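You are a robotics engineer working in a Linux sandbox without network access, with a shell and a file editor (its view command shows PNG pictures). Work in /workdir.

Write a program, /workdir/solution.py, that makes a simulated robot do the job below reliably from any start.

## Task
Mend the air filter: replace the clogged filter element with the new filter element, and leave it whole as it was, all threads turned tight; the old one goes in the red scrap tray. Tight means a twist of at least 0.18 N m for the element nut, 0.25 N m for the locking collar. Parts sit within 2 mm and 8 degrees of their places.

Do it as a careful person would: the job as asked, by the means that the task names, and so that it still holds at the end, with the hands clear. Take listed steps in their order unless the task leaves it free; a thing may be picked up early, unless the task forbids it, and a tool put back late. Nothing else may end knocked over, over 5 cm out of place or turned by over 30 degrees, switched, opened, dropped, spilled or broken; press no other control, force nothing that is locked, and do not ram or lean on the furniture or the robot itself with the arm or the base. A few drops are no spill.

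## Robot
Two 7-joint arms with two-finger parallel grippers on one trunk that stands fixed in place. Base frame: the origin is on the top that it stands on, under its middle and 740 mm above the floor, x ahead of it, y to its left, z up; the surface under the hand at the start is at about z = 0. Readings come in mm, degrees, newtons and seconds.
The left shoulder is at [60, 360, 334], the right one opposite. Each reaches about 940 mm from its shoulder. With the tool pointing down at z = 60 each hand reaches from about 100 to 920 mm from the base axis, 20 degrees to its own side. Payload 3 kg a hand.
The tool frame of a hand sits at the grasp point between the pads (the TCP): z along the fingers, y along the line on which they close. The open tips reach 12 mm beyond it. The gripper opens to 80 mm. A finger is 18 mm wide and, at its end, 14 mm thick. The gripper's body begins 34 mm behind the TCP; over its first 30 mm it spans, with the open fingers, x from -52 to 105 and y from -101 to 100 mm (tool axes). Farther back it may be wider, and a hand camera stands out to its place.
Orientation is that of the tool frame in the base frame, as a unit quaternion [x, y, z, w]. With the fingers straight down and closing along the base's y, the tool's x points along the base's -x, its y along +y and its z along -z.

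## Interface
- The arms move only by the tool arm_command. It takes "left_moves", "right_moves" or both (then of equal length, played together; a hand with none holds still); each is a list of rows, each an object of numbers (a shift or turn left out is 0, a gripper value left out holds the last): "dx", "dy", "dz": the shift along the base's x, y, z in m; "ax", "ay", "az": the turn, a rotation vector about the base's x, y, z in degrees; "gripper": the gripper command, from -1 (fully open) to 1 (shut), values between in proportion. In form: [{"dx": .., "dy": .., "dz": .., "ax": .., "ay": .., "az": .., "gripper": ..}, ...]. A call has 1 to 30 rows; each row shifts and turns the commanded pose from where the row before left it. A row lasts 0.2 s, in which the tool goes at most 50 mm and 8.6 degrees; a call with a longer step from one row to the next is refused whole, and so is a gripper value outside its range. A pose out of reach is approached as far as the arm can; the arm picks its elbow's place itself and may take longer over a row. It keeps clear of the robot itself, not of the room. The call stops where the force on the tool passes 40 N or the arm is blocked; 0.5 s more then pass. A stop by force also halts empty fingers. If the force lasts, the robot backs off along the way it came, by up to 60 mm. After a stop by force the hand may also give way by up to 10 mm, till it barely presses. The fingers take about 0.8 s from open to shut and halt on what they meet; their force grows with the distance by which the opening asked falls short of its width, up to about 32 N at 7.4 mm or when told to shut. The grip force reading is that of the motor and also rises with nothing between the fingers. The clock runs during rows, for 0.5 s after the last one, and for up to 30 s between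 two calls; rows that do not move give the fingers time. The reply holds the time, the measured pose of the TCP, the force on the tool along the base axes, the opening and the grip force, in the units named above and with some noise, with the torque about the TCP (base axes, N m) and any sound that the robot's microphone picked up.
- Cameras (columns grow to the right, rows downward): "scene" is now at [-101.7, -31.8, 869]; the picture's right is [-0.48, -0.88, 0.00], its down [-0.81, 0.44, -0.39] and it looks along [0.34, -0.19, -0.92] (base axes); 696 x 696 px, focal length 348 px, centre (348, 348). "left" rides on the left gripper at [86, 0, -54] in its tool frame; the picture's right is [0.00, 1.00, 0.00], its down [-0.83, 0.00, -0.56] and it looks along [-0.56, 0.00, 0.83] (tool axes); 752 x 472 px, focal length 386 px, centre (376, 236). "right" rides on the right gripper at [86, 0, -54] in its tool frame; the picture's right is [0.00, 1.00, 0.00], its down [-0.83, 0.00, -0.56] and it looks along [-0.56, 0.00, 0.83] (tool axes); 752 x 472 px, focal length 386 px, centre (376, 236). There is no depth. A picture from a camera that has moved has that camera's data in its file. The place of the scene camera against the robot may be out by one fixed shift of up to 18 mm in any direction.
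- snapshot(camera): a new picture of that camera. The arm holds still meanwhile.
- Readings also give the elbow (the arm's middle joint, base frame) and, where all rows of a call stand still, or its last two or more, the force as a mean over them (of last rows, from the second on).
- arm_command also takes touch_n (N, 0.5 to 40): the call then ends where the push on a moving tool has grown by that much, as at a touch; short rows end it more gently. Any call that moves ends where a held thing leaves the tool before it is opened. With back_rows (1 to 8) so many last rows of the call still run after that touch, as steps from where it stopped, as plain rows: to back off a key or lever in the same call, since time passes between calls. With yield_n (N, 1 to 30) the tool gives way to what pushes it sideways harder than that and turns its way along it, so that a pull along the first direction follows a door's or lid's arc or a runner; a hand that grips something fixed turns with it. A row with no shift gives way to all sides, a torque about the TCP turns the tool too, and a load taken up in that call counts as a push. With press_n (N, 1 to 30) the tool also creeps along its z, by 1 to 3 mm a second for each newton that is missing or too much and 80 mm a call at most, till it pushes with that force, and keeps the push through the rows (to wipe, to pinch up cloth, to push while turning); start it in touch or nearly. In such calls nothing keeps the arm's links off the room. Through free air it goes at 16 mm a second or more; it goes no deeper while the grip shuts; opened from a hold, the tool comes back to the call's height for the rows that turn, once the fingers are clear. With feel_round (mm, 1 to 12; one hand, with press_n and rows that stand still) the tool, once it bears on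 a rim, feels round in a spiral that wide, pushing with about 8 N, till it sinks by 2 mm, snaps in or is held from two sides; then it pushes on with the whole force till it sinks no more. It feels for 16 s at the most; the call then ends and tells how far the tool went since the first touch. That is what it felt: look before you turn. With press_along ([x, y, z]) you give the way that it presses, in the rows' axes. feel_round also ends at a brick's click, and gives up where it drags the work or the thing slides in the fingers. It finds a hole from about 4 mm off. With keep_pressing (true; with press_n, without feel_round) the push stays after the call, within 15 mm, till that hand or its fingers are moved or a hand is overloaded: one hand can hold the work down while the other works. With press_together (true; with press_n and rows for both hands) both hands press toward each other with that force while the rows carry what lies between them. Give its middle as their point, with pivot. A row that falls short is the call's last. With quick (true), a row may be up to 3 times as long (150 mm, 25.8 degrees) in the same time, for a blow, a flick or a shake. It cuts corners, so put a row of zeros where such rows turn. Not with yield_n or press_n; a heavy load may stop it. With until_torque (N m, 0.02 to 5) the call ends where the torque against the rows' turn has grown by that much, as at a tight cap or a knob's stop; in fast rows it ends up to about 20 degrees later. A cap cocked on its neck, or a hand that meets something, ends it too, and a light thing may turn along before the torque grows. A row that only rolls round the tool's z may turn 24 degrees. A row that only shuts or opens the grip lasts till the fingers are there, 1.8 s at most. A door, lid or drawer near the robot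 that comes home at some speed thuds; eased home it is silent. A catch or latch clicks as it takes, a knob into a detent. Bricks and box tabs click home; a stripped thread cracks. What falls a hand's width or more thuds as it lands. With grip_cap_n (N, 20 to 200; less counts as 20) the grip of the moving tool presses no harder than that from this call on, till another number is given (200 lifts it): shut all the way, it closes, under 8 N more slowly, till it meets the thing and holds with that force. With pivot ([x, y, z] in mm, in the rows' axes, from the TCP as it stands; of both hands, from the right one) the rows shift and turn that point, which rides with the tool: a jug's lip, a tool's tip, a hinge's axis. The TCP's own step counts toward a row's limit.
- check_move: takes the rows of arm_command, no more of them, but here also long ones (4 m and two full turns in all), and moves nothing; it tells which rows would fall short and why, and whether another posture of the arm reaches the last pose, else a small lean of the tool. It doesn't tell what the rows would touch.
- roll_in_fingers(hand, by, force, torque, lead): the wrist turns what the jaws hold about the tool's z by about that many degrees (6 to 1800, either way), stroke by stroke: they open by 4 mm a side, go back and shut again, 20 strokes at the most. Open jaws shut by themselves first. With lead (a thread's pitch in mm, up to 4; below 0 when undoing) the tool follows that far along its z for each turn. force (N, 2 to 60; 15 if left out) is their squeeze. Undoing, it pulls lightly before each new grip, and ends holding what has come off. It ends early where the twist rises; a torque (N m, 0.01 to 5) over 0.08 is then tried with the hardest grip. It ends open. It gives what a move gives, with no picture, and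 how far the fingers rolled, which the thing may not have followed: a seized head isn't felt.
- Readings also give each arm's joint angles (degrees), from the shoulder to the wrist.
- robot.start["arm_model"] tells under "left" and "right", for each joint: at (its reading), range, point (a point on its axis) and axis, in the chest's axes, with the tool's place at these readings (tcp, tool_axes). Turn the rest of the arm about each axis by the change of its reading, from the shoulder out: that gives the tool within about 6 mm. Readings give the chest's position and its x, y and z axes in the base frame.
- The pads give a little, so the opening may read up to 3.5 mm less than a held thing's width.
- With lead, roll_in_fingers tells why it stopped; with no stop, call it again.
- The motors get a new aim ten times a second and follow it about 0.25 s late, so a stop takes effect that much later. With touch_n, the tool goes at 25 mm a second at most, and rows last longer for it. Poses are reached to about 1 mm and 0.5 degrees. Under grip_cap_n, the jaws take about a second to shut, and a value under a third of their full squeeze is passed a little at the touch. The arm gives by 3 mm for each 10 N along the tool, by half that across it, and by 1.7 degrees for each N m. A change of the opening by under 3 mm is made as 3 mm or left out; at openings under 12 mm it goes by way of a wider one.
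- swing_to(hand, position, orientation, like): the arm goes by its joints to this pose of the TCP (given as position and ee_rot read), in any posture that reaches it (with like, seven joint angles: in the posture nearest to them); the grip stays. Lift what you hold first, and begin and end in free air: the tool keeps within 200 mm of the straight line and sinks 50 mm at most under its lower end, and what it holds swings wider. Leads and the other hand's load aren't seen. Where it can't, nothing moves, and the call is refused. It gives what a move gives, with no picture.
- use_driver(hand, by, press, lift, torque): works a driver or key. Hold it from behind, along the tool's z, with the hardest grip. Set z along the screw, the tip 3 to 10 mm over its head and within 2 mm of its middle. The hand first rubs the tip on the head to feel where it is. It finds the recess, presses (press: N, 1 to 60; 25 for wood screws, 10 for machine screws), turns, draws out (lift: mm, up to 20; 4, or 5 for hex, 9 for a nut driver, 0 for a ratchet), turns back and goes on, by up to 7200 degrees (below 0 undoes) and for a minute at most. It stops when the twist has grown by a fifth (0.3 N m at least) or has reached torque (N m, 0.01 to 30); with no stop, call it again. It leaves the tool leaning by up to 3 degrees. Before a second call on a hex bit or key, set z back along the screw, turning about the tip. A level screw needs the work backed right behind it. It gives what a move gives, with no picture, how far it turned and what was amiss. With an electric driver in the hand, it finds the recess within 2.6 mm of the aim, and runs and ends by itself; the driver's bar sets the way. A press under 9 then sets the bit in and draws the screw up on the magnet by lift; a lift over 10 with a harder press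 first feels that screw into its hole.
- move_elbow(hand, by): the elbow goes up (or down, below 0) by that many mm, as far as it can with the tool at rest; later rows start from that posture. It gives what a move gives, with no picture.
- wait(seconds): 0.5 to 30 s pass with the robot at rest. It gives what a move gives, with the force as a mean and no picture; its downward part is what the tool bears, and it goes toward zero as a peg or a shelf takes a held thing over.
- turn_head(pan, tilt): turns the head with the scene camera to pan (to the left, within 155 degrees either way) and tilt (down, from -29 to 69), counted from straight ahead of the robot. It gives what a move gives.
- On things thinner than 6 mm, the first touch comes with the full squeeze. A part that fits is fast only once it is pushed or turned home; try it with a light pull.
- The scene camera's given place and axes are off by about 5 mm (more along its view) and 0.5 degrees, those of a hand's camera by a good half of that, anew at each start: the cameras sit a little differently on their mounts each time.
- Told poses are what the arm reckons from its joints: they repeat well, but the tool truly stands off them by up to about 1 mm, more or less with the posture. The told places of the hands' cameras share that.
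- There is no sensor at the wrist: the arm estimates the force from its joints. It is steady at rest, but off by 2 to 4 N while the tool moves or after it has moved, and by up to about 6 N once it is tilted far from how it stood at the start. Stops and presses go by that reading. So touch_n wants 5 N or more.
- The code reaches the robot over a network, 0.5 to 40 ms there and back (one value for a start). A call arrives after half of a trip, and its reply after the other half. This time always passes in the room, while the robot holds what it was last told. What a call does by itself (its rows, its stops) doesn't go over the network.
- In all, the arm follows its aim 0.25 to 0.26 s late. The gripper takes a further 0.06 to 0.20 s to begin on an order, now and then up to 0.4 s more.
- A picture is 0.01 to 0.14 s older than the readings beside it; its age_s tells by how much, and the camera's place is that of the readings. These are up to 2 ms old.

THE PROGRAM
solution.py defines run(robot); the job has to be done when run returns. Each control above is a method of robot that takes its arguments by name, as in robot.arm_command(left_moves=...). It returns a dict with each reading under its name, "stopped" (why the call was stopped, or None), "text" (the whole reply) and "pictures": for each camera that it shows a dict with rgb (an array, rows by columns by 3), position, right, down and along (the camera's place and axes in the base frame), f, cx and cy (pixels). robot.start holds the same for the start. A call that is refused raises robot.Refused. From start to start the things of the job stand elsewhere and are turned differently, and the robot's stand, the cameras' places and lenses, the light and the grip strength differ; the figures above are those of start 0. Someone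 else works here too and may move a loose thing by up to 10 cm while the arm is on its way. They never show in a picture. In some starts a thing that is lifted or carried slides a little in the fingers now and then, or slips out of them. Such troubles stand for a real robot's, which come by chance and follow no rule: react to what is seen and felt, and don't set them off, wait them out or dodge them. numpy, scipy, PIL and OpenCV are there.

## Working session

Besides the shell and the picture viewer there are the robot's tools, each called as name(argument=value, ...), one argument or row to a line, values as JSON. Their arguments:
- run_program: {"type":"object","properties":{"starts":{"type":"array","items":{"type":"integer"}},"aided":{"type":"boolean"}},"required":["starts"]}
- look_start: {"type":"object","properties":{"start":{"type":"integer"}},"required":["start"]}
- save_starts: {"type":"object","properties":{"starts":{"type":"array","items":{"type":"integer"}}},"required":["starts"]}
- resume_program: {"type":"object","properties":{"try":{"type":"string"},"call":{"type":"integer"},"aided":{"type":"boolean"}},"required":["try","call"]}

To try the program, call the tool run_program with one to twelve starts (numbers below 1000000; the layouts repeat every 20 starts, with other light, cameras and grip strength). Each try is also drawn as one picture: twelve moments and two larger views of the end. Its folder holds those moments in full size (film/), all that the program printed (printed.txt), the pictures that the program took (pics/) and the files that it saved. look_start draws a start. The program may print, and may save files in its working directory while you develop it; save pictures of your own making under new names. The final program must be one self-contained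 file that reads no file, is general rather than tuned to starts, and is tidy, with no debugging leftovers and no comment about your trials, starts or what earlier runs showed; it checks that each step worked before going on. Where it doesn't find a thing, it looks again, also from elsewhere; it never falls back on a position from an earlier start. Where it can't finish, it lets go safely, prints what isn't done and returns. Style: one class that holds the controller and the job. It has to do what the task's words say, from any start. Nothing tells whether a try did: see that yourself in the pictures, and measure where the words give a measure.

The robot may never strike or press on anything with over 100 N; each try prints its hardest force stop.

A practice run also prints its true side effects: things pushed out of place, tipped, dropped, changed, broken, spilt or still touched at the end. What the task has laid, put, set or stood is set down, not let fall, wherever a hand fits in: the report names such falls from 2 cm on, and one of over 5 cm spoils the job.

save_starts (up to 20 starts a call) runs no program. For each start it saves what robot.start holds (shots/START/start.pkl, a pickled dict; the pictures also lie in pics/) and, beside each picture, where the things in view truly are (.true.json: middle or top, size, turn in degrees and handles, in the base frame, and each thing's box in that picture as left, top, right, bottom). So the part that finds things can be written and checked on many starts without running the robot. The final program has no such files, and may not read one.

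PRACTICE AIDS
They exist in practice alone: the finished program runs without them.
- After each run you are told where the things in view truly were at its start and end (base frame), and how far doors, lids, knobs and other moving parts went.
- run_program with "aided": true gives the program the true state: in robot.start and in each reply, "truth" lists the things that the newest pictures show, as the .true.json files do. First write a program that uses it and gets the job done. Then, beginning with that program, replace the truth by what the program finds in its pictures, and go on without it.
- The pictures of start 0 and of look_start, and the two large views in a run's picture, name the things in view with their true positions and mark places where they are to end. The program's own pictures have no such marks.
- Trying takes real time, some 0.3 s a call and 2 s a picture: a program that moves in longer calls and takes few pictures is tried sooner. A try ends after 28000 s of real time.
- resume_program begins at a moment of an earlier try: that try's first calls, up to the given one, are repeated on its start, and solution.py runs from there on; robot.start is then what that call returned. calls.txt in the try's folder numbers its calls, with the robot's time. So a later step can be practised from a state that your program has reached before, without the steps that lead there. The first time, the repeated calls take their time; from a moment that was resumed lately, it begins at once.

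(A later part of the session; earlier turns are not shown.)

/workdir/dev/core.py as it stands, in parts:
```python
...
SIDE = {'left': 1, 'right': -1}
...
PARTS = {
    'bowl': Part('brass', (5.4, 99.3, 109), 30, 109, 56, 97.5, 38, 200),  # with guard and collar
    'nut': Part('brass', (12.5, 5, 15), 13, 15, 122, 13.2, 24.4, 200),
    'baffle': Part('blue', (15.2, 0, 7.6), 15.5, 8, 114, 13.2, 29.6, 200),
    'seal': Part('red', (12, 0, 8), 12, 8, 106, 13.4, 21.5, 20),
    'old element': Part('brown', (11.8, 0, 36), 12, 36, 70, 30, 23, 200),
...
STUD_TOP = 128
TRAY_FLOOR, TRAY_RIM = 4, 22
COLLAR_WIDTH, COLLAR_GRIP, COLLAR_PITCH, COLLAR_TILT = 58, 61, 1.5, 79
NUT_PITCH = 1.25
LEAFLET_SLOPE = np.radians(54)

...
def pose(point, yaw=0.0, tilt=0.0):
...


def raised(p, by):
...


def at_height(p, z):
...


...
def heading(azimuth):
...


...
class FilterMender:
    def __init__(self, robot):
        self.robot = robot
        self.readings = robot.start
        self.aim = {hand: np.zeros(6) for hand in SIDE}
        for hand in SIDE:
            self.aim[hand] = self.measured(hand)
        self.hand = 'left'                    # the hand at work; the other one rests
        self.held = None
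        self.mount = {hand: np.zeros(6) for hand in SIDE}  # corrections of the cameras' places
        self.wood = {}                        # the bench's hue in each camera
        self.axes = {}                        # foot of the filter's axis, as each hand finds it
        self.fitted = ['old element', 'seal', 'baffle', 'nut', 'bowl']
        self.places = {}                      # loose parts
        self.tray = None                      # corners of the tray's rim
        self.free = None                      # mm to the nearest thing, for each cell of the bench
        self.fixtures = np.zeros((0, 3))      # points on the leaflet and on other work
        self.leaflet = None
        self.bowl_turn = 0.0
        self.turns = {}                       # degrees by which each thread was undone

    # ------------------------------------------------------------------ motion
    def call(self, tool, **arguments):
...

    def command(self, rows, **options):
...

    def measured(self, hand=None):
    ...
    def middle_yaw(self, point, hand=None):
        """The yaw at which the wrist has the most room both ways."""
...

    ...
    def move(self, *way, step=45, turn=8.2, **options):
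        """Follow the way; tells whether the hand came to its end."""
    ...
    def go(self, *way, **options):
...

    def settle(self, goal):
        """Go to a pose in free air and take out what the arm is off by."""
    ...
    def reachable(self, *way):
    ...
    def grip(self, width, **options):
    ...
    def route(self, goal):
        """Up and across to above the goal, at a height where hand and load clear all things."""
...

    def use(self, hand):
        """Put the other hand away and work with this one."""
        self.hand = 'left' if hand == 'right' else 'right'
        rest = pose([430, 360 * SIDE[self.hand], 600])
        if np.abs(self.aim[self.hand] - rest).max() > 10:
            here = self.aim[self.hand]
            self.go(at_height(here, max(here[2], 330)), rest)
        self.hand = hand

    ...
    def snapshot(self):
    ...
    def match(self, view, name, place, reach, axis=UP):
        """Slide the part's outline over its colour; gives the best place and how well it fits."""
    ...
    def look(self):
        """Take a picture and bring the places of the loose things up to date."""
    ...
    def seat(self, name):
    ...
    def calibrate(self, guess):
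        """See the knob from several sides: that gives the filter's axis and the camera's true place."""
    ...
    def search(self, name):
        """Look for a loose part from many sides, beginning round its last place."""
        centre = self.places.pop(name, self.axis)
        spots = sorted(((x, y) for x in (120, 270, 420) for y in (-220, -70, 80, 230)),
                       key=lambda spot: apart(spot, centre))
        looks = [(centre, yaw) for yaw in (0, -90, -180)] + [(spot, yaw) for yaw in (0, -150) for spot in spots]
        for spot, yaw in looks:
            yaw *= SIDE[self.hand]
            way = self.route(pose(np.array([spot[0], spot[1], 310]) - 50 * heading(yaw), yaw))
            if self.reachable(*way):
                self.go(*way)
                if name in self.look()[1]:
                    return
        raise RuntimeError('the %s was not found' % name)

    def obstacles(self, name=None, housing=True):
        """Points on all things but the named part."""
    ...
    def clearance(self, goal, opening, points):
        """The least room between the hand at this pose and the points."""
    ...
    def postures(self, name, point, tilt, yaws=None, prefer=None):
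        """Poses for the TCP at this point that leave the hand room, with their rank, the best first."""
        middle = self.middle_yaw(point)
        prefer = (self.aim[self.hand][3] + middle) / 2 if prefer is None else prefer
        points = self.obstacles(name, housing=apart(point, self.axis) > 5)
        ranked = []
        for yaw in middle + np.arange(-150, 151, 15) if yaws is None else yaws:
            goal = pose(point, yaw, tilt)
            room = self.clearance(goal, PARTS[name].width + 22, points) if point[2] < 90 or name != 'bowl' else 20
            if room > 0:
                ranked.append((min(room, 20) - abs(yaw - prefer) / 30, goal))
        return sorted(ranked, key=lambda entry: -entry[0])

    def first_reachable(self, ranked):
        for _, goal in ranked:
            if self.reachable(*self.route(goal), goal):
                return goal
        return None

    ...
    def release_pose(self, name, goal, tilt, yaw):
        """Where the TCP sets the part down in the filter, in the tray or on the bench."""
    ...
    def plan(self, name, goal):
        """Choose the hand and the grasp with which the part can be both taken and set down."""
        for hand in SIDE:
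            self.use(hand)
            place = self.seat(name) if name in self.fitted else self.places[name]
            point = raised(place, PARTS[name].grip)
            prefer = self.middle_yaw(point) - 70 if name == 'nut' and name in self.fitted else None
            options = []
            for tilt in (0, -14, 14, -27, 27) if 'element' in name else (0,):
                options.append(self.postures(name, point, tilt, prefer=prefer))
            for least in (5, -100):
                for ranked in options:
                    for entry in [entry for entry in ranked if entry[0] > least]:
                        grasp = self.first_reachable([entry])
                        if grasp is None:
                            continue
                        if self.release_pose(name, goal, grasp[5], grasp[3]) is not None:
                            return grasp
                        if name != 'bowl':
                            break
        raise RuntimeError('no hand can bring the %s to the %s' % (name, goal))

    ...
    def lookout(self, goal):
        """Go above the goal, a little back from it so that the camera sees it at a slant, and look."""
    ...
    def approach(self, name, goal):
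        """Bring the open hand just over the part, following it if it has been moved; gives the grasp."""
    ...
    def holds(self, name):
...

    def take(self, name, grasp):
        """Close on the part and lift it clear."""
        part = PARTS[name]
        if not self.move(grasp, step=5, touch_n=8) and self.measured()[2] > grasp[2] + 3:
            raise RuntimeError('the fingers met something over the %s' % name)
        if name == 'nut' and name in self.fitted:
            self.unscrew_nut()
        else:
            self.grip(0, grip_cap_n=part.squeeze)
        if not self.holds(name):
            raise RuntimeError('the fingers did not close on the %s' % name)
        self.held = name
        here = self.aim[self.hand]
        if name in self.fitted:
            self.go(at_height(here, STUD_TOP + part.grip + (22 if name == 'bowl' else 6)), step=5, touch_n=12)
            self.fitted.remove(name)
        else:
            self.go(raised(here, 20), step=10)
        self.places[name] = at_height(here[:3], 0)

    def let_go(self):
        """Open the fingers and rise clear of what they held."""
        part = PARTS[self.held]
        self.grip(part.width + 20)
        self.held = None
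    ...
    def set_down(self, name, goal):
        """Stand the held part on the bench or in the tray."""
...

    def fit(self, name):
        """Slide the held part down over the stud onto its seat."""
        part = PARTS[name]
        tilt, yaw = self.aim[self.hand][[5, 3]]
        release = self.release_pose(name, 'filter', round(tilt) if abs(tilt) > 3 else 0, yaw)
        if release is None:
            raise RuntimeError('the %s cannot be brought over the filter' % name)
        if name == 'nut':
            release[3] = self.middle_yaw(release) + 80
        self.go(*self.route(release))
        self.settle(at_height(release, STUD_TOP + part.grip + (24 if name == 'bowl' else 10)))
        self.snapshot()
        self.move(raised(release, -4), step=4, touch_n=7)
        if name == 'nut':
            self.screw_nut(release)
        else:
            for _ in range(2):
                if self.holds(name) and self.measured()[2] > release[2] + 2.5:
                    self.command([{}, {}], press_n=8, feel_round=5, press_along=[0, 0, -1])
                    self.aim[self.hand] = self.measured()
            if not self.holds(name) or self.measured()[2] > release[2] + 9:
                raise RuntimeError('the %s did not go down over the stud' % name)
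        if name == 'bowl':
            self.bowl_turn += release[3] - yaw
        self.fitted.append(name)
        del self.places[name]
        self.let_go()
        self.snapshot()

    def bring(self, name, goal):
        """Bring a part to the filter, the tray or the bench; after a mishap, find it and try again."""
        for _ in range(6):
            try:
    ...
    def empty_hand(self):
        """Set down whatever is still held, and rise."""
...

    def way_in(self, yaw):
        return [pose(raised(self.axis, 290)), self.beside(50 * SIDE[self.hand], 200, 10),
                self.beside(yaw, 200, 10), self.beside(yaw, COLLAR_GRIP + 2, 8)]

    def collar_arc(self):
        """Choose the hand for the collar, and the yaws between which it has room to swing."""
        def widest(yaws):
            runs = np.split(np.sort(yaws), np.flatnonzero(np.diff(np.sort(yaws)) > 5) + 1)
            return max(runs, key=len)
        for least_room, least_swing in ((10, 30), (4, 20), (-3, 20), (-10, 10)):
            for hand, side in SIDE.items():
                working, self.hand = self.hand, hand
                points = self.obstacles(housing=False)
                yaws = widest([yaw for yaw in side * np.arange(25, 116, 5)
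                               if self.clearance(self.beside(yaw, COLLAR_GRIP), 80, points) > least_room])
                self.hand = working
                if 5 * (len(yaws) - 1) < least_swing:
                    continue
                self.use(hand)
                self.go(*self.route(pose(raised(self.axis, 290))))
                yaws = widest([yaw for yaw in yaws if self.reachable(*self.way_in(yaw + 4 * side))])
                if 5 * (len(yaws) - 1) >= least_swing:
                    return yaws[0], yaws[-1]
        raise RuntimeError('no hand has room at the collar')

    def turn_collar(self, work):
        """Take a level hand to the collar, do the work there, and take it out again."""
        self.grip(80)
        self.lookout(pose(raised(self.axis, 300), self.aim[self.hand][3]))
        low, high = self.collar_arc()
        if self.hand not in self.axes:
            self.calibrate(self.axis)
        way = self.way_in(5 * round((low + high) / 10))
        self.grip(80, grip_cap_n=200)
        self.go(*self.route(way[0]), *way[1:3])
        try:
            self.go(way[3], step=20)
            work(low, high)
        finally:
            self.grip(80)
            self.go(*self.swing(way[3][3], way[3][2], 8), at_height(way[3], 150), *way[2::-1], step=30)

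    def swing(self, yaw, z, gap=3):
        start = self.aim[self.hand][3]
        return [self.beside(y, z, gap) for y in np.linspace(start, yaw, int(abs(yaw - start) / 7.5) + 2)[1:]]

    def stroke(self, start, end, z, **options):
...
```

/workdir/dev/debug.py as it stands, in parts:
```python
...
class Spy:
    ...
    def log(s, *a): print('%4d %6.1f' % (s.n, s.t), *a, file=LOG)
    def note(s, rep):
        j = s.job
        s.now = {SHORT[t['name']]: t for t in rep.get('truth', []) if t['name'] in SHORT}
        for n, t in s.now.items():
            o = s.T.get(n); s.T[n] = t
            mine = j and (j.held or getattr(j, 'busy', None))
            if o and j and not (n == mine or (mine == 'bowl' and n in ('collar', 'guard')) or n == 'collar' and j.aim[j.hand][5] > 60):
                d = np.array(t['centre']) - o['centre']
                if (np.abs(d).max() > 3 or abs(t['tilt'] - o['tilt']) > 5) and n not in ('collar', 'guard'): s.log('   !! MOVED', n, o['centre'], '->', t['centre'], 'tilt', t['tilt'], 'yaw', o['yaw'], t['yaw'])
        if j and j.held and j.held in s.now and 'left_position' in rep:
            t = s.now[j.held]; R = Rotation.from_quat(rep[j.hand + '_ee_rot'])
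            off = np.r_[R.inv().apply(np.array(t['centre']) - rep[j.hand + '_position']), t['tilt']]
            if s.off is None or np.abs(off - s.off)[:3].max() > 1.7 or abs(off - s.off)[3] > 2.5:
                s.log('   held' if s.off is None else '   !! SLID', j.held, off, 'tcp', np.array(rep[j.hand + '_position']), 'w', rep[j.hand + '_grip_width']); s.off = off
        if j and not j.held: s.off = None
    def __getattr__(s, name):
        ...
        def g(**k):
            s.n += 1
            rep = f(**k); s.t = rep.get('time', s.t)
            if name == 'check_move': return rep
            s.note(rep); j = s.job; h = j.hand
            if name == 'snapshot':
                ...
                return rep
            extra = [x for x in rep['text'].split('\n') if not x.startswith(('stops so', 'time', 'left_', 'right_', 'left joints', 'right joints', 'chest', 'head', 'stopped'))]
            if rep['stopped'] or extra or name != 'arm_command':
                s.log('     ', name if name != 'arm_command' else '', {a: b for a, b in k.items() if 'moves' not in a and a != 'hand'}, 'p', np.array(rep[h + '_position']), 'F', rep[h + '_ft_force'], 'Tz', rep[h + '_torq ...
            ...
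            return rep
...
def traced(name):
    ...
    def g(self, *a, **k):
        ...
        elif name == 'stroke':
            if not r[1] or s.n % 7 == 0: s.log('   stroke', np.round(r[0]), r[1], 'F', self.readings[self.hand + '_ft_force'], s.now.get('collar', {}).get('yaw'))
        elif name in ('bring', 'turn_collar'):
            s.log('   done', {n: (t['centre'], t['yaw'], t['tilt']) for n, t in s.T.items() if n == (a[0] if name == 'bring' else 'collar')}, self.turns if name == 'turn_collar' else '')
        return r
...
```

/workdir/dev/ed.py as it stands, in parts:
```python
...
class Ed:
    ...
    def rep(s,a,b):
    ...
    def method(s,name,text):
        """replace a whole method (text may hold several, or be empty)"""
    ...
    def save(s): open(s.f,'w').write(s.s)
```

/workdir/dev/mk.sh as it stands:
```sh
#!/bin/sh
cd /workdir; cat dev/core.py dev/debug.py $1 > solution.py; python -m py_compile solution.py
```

View /tmp/o.png

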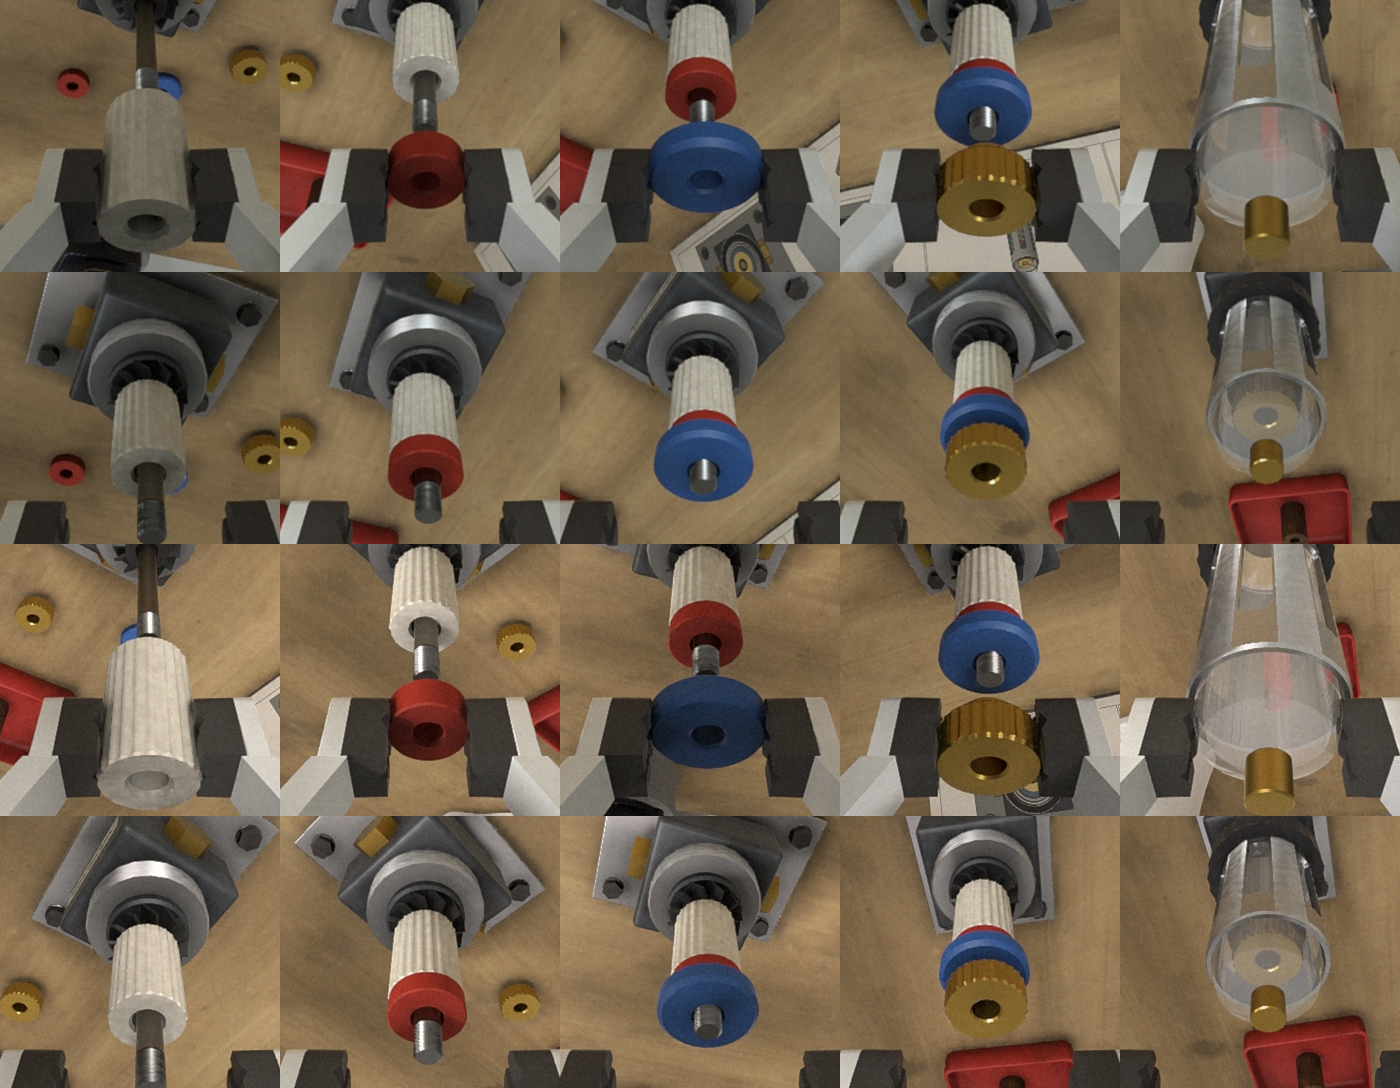

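```bash
cd /workdir; cp dev/core.py dev/core_v1.py; python - <<'E'
import sys,re; sys.path.insert(0,'dev')
from ed import Ed
e=Ed()
e.rep("""COLLAR_WIDTH, COLLAR_GRIP, COLLAR_PITCH, COLLAR_TILT = 58, 61, 1.5, 79
NUT_PITCH = 1.25
""","""
# grip: height of the TCP on it when tight; length: degrees from tight to free; twist: N m to tighten with.
Thread = namedtuple('Thread', 'width grip pitch length twist')
THREADS = {'collar': Thread(58, 61, 1.5, 1080, 0.5), 'nut': Thread(24.4, 136.7, 1.25, 1520, 0.28)}
NUT_SWING = 240
COLLAR_TILT = 79
""")
e.rep("13, 15, 122, 13.2, 24.4, 200","13, 15, 122, 14.7, 24.4, 200")
e.rep("""        self.turns = {}                       # degrees by which each thread was undone
""","""        self.undone = {'collar': 0, 'nut': 0}  # degrees from tight
        self.loose = set()                    # threads that were felt to be free
        self.missed = []                      # grasps that failed
""")
e.rep("""    def use(self, hand):""","""    def raise_elbow(self):
        \"\"\"Keep the elbow on top, away from walls and leaflet.\"\"\"
        if self.readings[self.hand + '_elbow'][2] < 565:
            self.call('move_elbow', hand=self.hand, by=150)

    def use(self, hand):""")
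e.rep("""                ranked.append((min(room, 20) - abs(yaw - prefer) / 30, goal))""",
"""                misses = sum(np.abs(goal - missed).max() < 25 for missed in self.missed)
                ranked.append((min(room, 20) - abs(yaw - prefer) / 30 - 6 * misses, goal))""")
e.rep("if self.reachable(*self.route(goal), goal):","if self.reachable(*self.route(goal), raised(goal, -8)):")
e.rep("prefer = self.middle_yaw(point) - 70 if","prefer = self.middle_yaw(point) - NUT_SWING / 2 if")
e.rep("        self.go(*way)\n        return self.look()","        self.go(*way)\n        self.raise_elbow()\n        return self.look()")
e.method('take','''
    def take(self, name, grasp):
        """Close on the part and lift it clear."""
        part = PARTS[name]
        self.missed.append(grasp)
        if not self.move(grasp, step=5, touch_n=8) and self.measured()[2] > grasp[2] + 3:
            raise RuntimeError('the fingers did not get down to the %s' % name)
        if name == 'nut' and name in self.fitted:
            self.undo(name, *self.nut_arc())
        else:
            self.grip(0, grip_cap_n=part.squeeze)
        if not self.holds(name):
            raise RuntimeError('the fingers did not close on the %s' % name)
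        self.missed.pop()
        self.held = name
        here = self.aim[self.hand]
        if name in self.fitted:
            self.loose.clear()
            self.go(at_height(here, STUD_TOP + part.grip + (22 if name == 'bowl' else 6)), step=5, touch_n=12)
            self.fitted.remove(name)
        else:
            self.go(raised(here, 20), step=10)
        self.places[name] = at_height(here[:3], 0)
''')
e.method('fit','''
    def fit(self, name):
        """Slide the held part down over the stud onto its seat."""
        part = PARTS[name]
        tilt, yaw = self.aim[self.hand][[5, 3]]
        release = self.release_pose(name, 'filter', round(tilt) if abs(tilt) > 3 else 0, yaw)
        if release is None:
            raise RuntimeError('the %s cannot be brought over the filter' % name)
        if name == 'nut':
            release = self.astride(name, self.nut_arc()[1], THREADS[name].length)
        self.go(*self.route(release))
        self.settle(at_height(release, STUD_TOP + part.grip + (24 if name == 'bowl' else 10)))
        due = raised(self.measured()[:3], -part.grip)
        place, quality = self.match(self.snapshot(), name, due, 9)
        if quality > 0.3 and abs((place - due) @ heading(release[3])) > 4:
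            raise RuntimeError('the %s has slid in the fingers' % name)
        self.move(raised(release, -6), step=4, touch_n=7)
        for _ in range(2):
            if name != 'nut' and self.holds(name) and self.measured()[2] > release[2] + 2.5:
                self.command([{}, {}], press_n=8, feel_round=5, press_along=[0, 0, -1])
                self.aim[self.hand] = self.measured()
        if not self.holds(name) or self.measured()[2] > release[2] + 9:
            raise RuntimeError('the %s did not go down over the stud' % name)
        if name == 'nut':
            self.start_nut()
        if name == 'bowl':
            self.bowl_turn += release[3] - yaw
        self.fitted.append(name)
        del self.places[name]
        self.let_go()
        self.snapshot()
''')
e.method('bring','''
    def persist(self, tries, work, remedy):
        """Do the work; after a mishap, free the hand, apply the remedy and do it again."""
        for _ in range(tries - 1):
            try:
                return work()
            except RuntimeError as mishap:
                print('Trying again: %s.' % mishap)
                self.empty_hand()
                remedy()
        return work()

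    def bring(self, name, goal):
        """Bring a part to the filter, the tray or the bench."""
        def work():
            if name == 'bowl' and name in self.fitted and 'collar' not in self.loose:
                self.turn_collar(self.undo)
            self.take(name, self.approach(name, goal))
            if goal == 'filter':
                self.fit(name)
            else:
                self.set_down(name, goal)

        def find_again():
            if name not in self.fitted:
                self.search(name)
        self.persist(7, work, find_again)
''')
for m in 'roll unscrew_nut screw_nut swing stroke undo_collar tighten_collar'.split(): e.method(m,'')
e.method('beside','''
    def nut_arc(self):
        middle = self.middle_yaw(self.axis)
        return middle - NUT_SWING / 2, middle + NUT_SWING / 2

    def astride(self, name, yaw, undone):
        """The hand on the nut or the collar, when that is so many degrees from tight."""
        thread = THREADS[name]
        z = thread.grip + np.clip(undone, 0, thread.length) / 360 * thread.pitch
        return self.beside(yaw, z, 3) if name == 'collar' else pose(raised(self.axis, z), yaw)

    def stroke(self, name, start, end, **options):
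        """Take a new hold and turn; gives the angle, and whether the hand went the whole way."""
        width, undone = THREADS[name].width, self.undone[name]
        self.grip(width + 14)
        self.go(*[self.astride(name, yaw, undone) for yaw in np.linspace(self.aim[self.hand][3], start, 3)[1:]])
        if name == 'collar':
            self.raise_elbow()
        self.settle(self.astride(name, start, undone))
        if abs(self.grip(0, grip_cap_n=200) - width) > 4:
            raise RuntimeError('the fingers did not close on the %s' % name)
        arrived = self.move(*[self.astride(name, yaw, undone + yaw - start)
                              for yaw in np.linspace(start, end, 3)[1:]], **options)
        angle = self.measured()[3] - start
        self.undone[name] += angle
        return abs(angle), arrived

    def comes_up(self):
        """Try the held part with a light pull."""
        here = self.aim[self.hand]
        free = self.move(raised(here, 5.5), step=1.1, touch_n=7)
        self.move(here, step=1.1, touch_n=7)
        return free

    def undo(self, name, low, high):
        """Turn till it is free of its thread; it is then still held."""
        length = THREADS[name].length
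        limit = self.undone[name] + 2 * length
        while self.undone[name] < limit:
            if not self.stroke(name, low, high)[1]:
                raise RuntimeError('the %s does not turn' % name)
            if self.undone[name] > length - 30 and self.comes_up():
                self.undone[name] = length
                self.loose.add(name)
                return
        raise RuntimeError('the %s does not come off' % name)

    def start_nut(self):
        """Turn the held nut onto the stud, and feel that it has caught."""
        self.go(self.aim[self.hand] - [0, 0, 1.5, NUT_SWING, 0, 0])
        if not self.holds('nut') or self.comes_up():
            raise RuntimeError('the nut did not take its thread')
        self.undone['nut'] = THREADS['nut'].length - NUT_SWING

    def tighten(self, name, low, high):
        """Turn till three strokes in a row have ended at the twist."""
        thread, stops = THREADS[name], 0
        limit = self.undone[name] - thread.length - 900
        while stops < 3 and self.undone[name] > limit:
            near = self.undone[name] < high - low + 100
            angle, arrived = self.stroke(name, high, low, turn=3.9 if near else 8.2, until_torque=thread.twist)
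            stops = 0 if arrived else stops + 1 if angle < 40 else 1
        if stops < 3 or self.undone[name] > 400:
            self.undone[name] = thread.length
            raise RuntimeError('the %s did not run down and come tight' % name)
        self.undone[name] = 0

    def tighten_nut(self):
        low, high = self.nut_arc()
        self.go(self.astride('nut', low, self.undone['nut']), step=8)
        try:
            self.tighten('nut', low, high)
        finally:
            self.grip(45)
            self.go(raised(self.aim[self.hand], 30), step=15)

    def beside(self, yaw, z, gap):
        """The level hand astride the filter."""
        return pose(raised(self.axis, z) + gap * heading(yaw), yaw, COLLAR_TILT)
''')
e.method('way_in','''
    def way_in(self, yaw):
        return [pose(raised(self.axis, 290)), self.beside(50 * SIDE[self.hand], 240, 10),
                self.beside(yaw, 200, 10), self.beside(yaw, THREADS['collar'].grip + 2, 8)]
''')
e.method('collar_arc','''
    def collar_arc(self):
        """Choose the hand for the collar, and the yaws between which it has room to swing."""
        def widest(yaws):
            runs = np.split(np.sort(yaws), np.flatnonzero(np.diff(np.sort(yaws)) > 5) + 1)
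            return max(runs, key=len)
        for hand, least_room, least_swing in (('left', 10, 30), ('left', 4, 20), ('right', 10, 25), ('left', 0, 15),
                                              ('right', -3, 20), ('left', -8, 10), ('right', -8, 10)):
            working, self.hand, side = self.hand, hand, SIDE[hand]
            points = self.obstacles(housing=False)
            yaws = widest([yaw for yaw in side * np.arange(25, 111, 5)
                           if self.clearance(self.astride('collar', yaw, 0), 80, points) > least_room])
            self.hand = working
            if 5 * (len(yaws) - 1) < least_swing:
                continue
            self.use(hand)
            self.go(*self.route(pose(raised(self.axis, 290))))
            yaws = widest([yaw for yaw in yaws if self.reachable(*self.way_in(yaw + 4 * side))])
            if 5 * (len(yaws) - 1) >= least_swing:
                return yaws[0], yaws[-1]
        raise RuntimeError('no hand has room at the collar')
''')
e.method('turn_collar','''
    def turn_collar(self, work):
        """Take a level hand to the collar, do the work there, and take it out again."""
        self.grip(80)
        self.lookout(pose(raised(self.axis, 300), self.aim[self.hand][3]))
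        low, high = self.collar_arc()
        if self.hand not in self.axes:
            self.calibrate(self.axis)
        way = self.way_in(5 * round((low + high) / 10))
        self.grip(80)
        self.go(*self.route(way[0]), *way[1:3])
        try:
            self.go(way[3], step=20)
            self.raise_elbow()
            work('collar', low, high)
        finally:
            self.grip(80)
            self.go(self.astride('collar', way[3][3], 360))
            self.raise_elbow()
            self.go(at_height(way[3], 90), *way[2::-1], step=30)
''')
e.method('mend','''
    def fasten(self, name):
        """Put on the nut or the bowl and turn its thread tight; if that fails, seat it anew."""
        def work():
            self.bring(name, 'filter')
            if name == 'nut':
                self.tighten_nut()
            else:
                self.turn_collar(self.tighten)
        self.persist(3, work, lambda: self.bring(name, 'bench'))

    def mend(self):
        steps = [('look over the bench', self.survey, ())]
        steps += [('take off the ' + name, self.bring, (name, 'bench')) for name in ('bowl', 'nut', 'baffle', 'seal')]
        steps += [('put the old element in the tray', self.bring, ('old element', 'tray'))]
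        steps += [('fit the ' + name, self.bring, (name, 'filter')) for name in ('new element', 'seal', 'baffle')]
        steps += [('fit and tighten the nut', self.fasten, ('nut',)),
                  ('fit the bowl and tighten the collar', self.fasten, ('bowl',))]
        for index, (_, step, arguments) in enumerate(steps):
            try:
                step(*arguments)
            except (RuntimeError, self.robot.Refused) as mishap:
                print('Stopped: %s. Not done: %s.' % (mishap, ', '.join(s[0] for s in steps[index:])))
                try:
                    self.empty_hand()
                except (RuntimeError, self.robot.Refused) as mishap:
                    print('The hand is not clear: %s.' % mishap)
                return
        print('The filter is mended.')
''')
e.save()
d=Ed('dev/debug.py')
d.rep("""if not r[1] or s.n % 7 == 0: s.log('   stroke', np.round(r[0]), r[1], 'F', self.readings[self.hand + '_ft_force'], s.now.get('collar', {}).get('yaw'))""",
"""t = s.now.get(a[0], {})
            if not r[1] or a[0] == 'nut' or s.n % 7 == 0: s.log('   stroke', a[0], np.round(r[0]), r[1], 'undone %.0f' % self.undone[a[0]], 'F', self.readings[self.hand + '_ft_force'], 'yaw', t.get('yaw'), 'z', t.get('centre', [0] * 3)[2], 'elbow', np.round(self.readings[self.hand + '_elbow']))""")
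d.rep(", self.turns if name == 'turn_collar' else '')",")")
d.rep("if rep['stopped'] or extra or name != 'arm_command':","if rep['stopped'] or extra or name not in ('arm_command', 'move_elbow'):")
d.rep("mine = j and (j.held or getattr(j, 'busy', None))","mine = j and (j.held or getattr(j, 'busy', None) or ('nut' if 'nut' in j.fitted and 'bowl' not in j.fitted else None))")
d.save()
E
sh dev/mk.sh; python -m pyflakes dev/core.py 2>&1 | head; grep -n "COLLAR_GRIP\|COLLAR_WIDTH\|self.turns\|swing(" dev/core.py
```

```text
python3.13: No module named pyflakes
```

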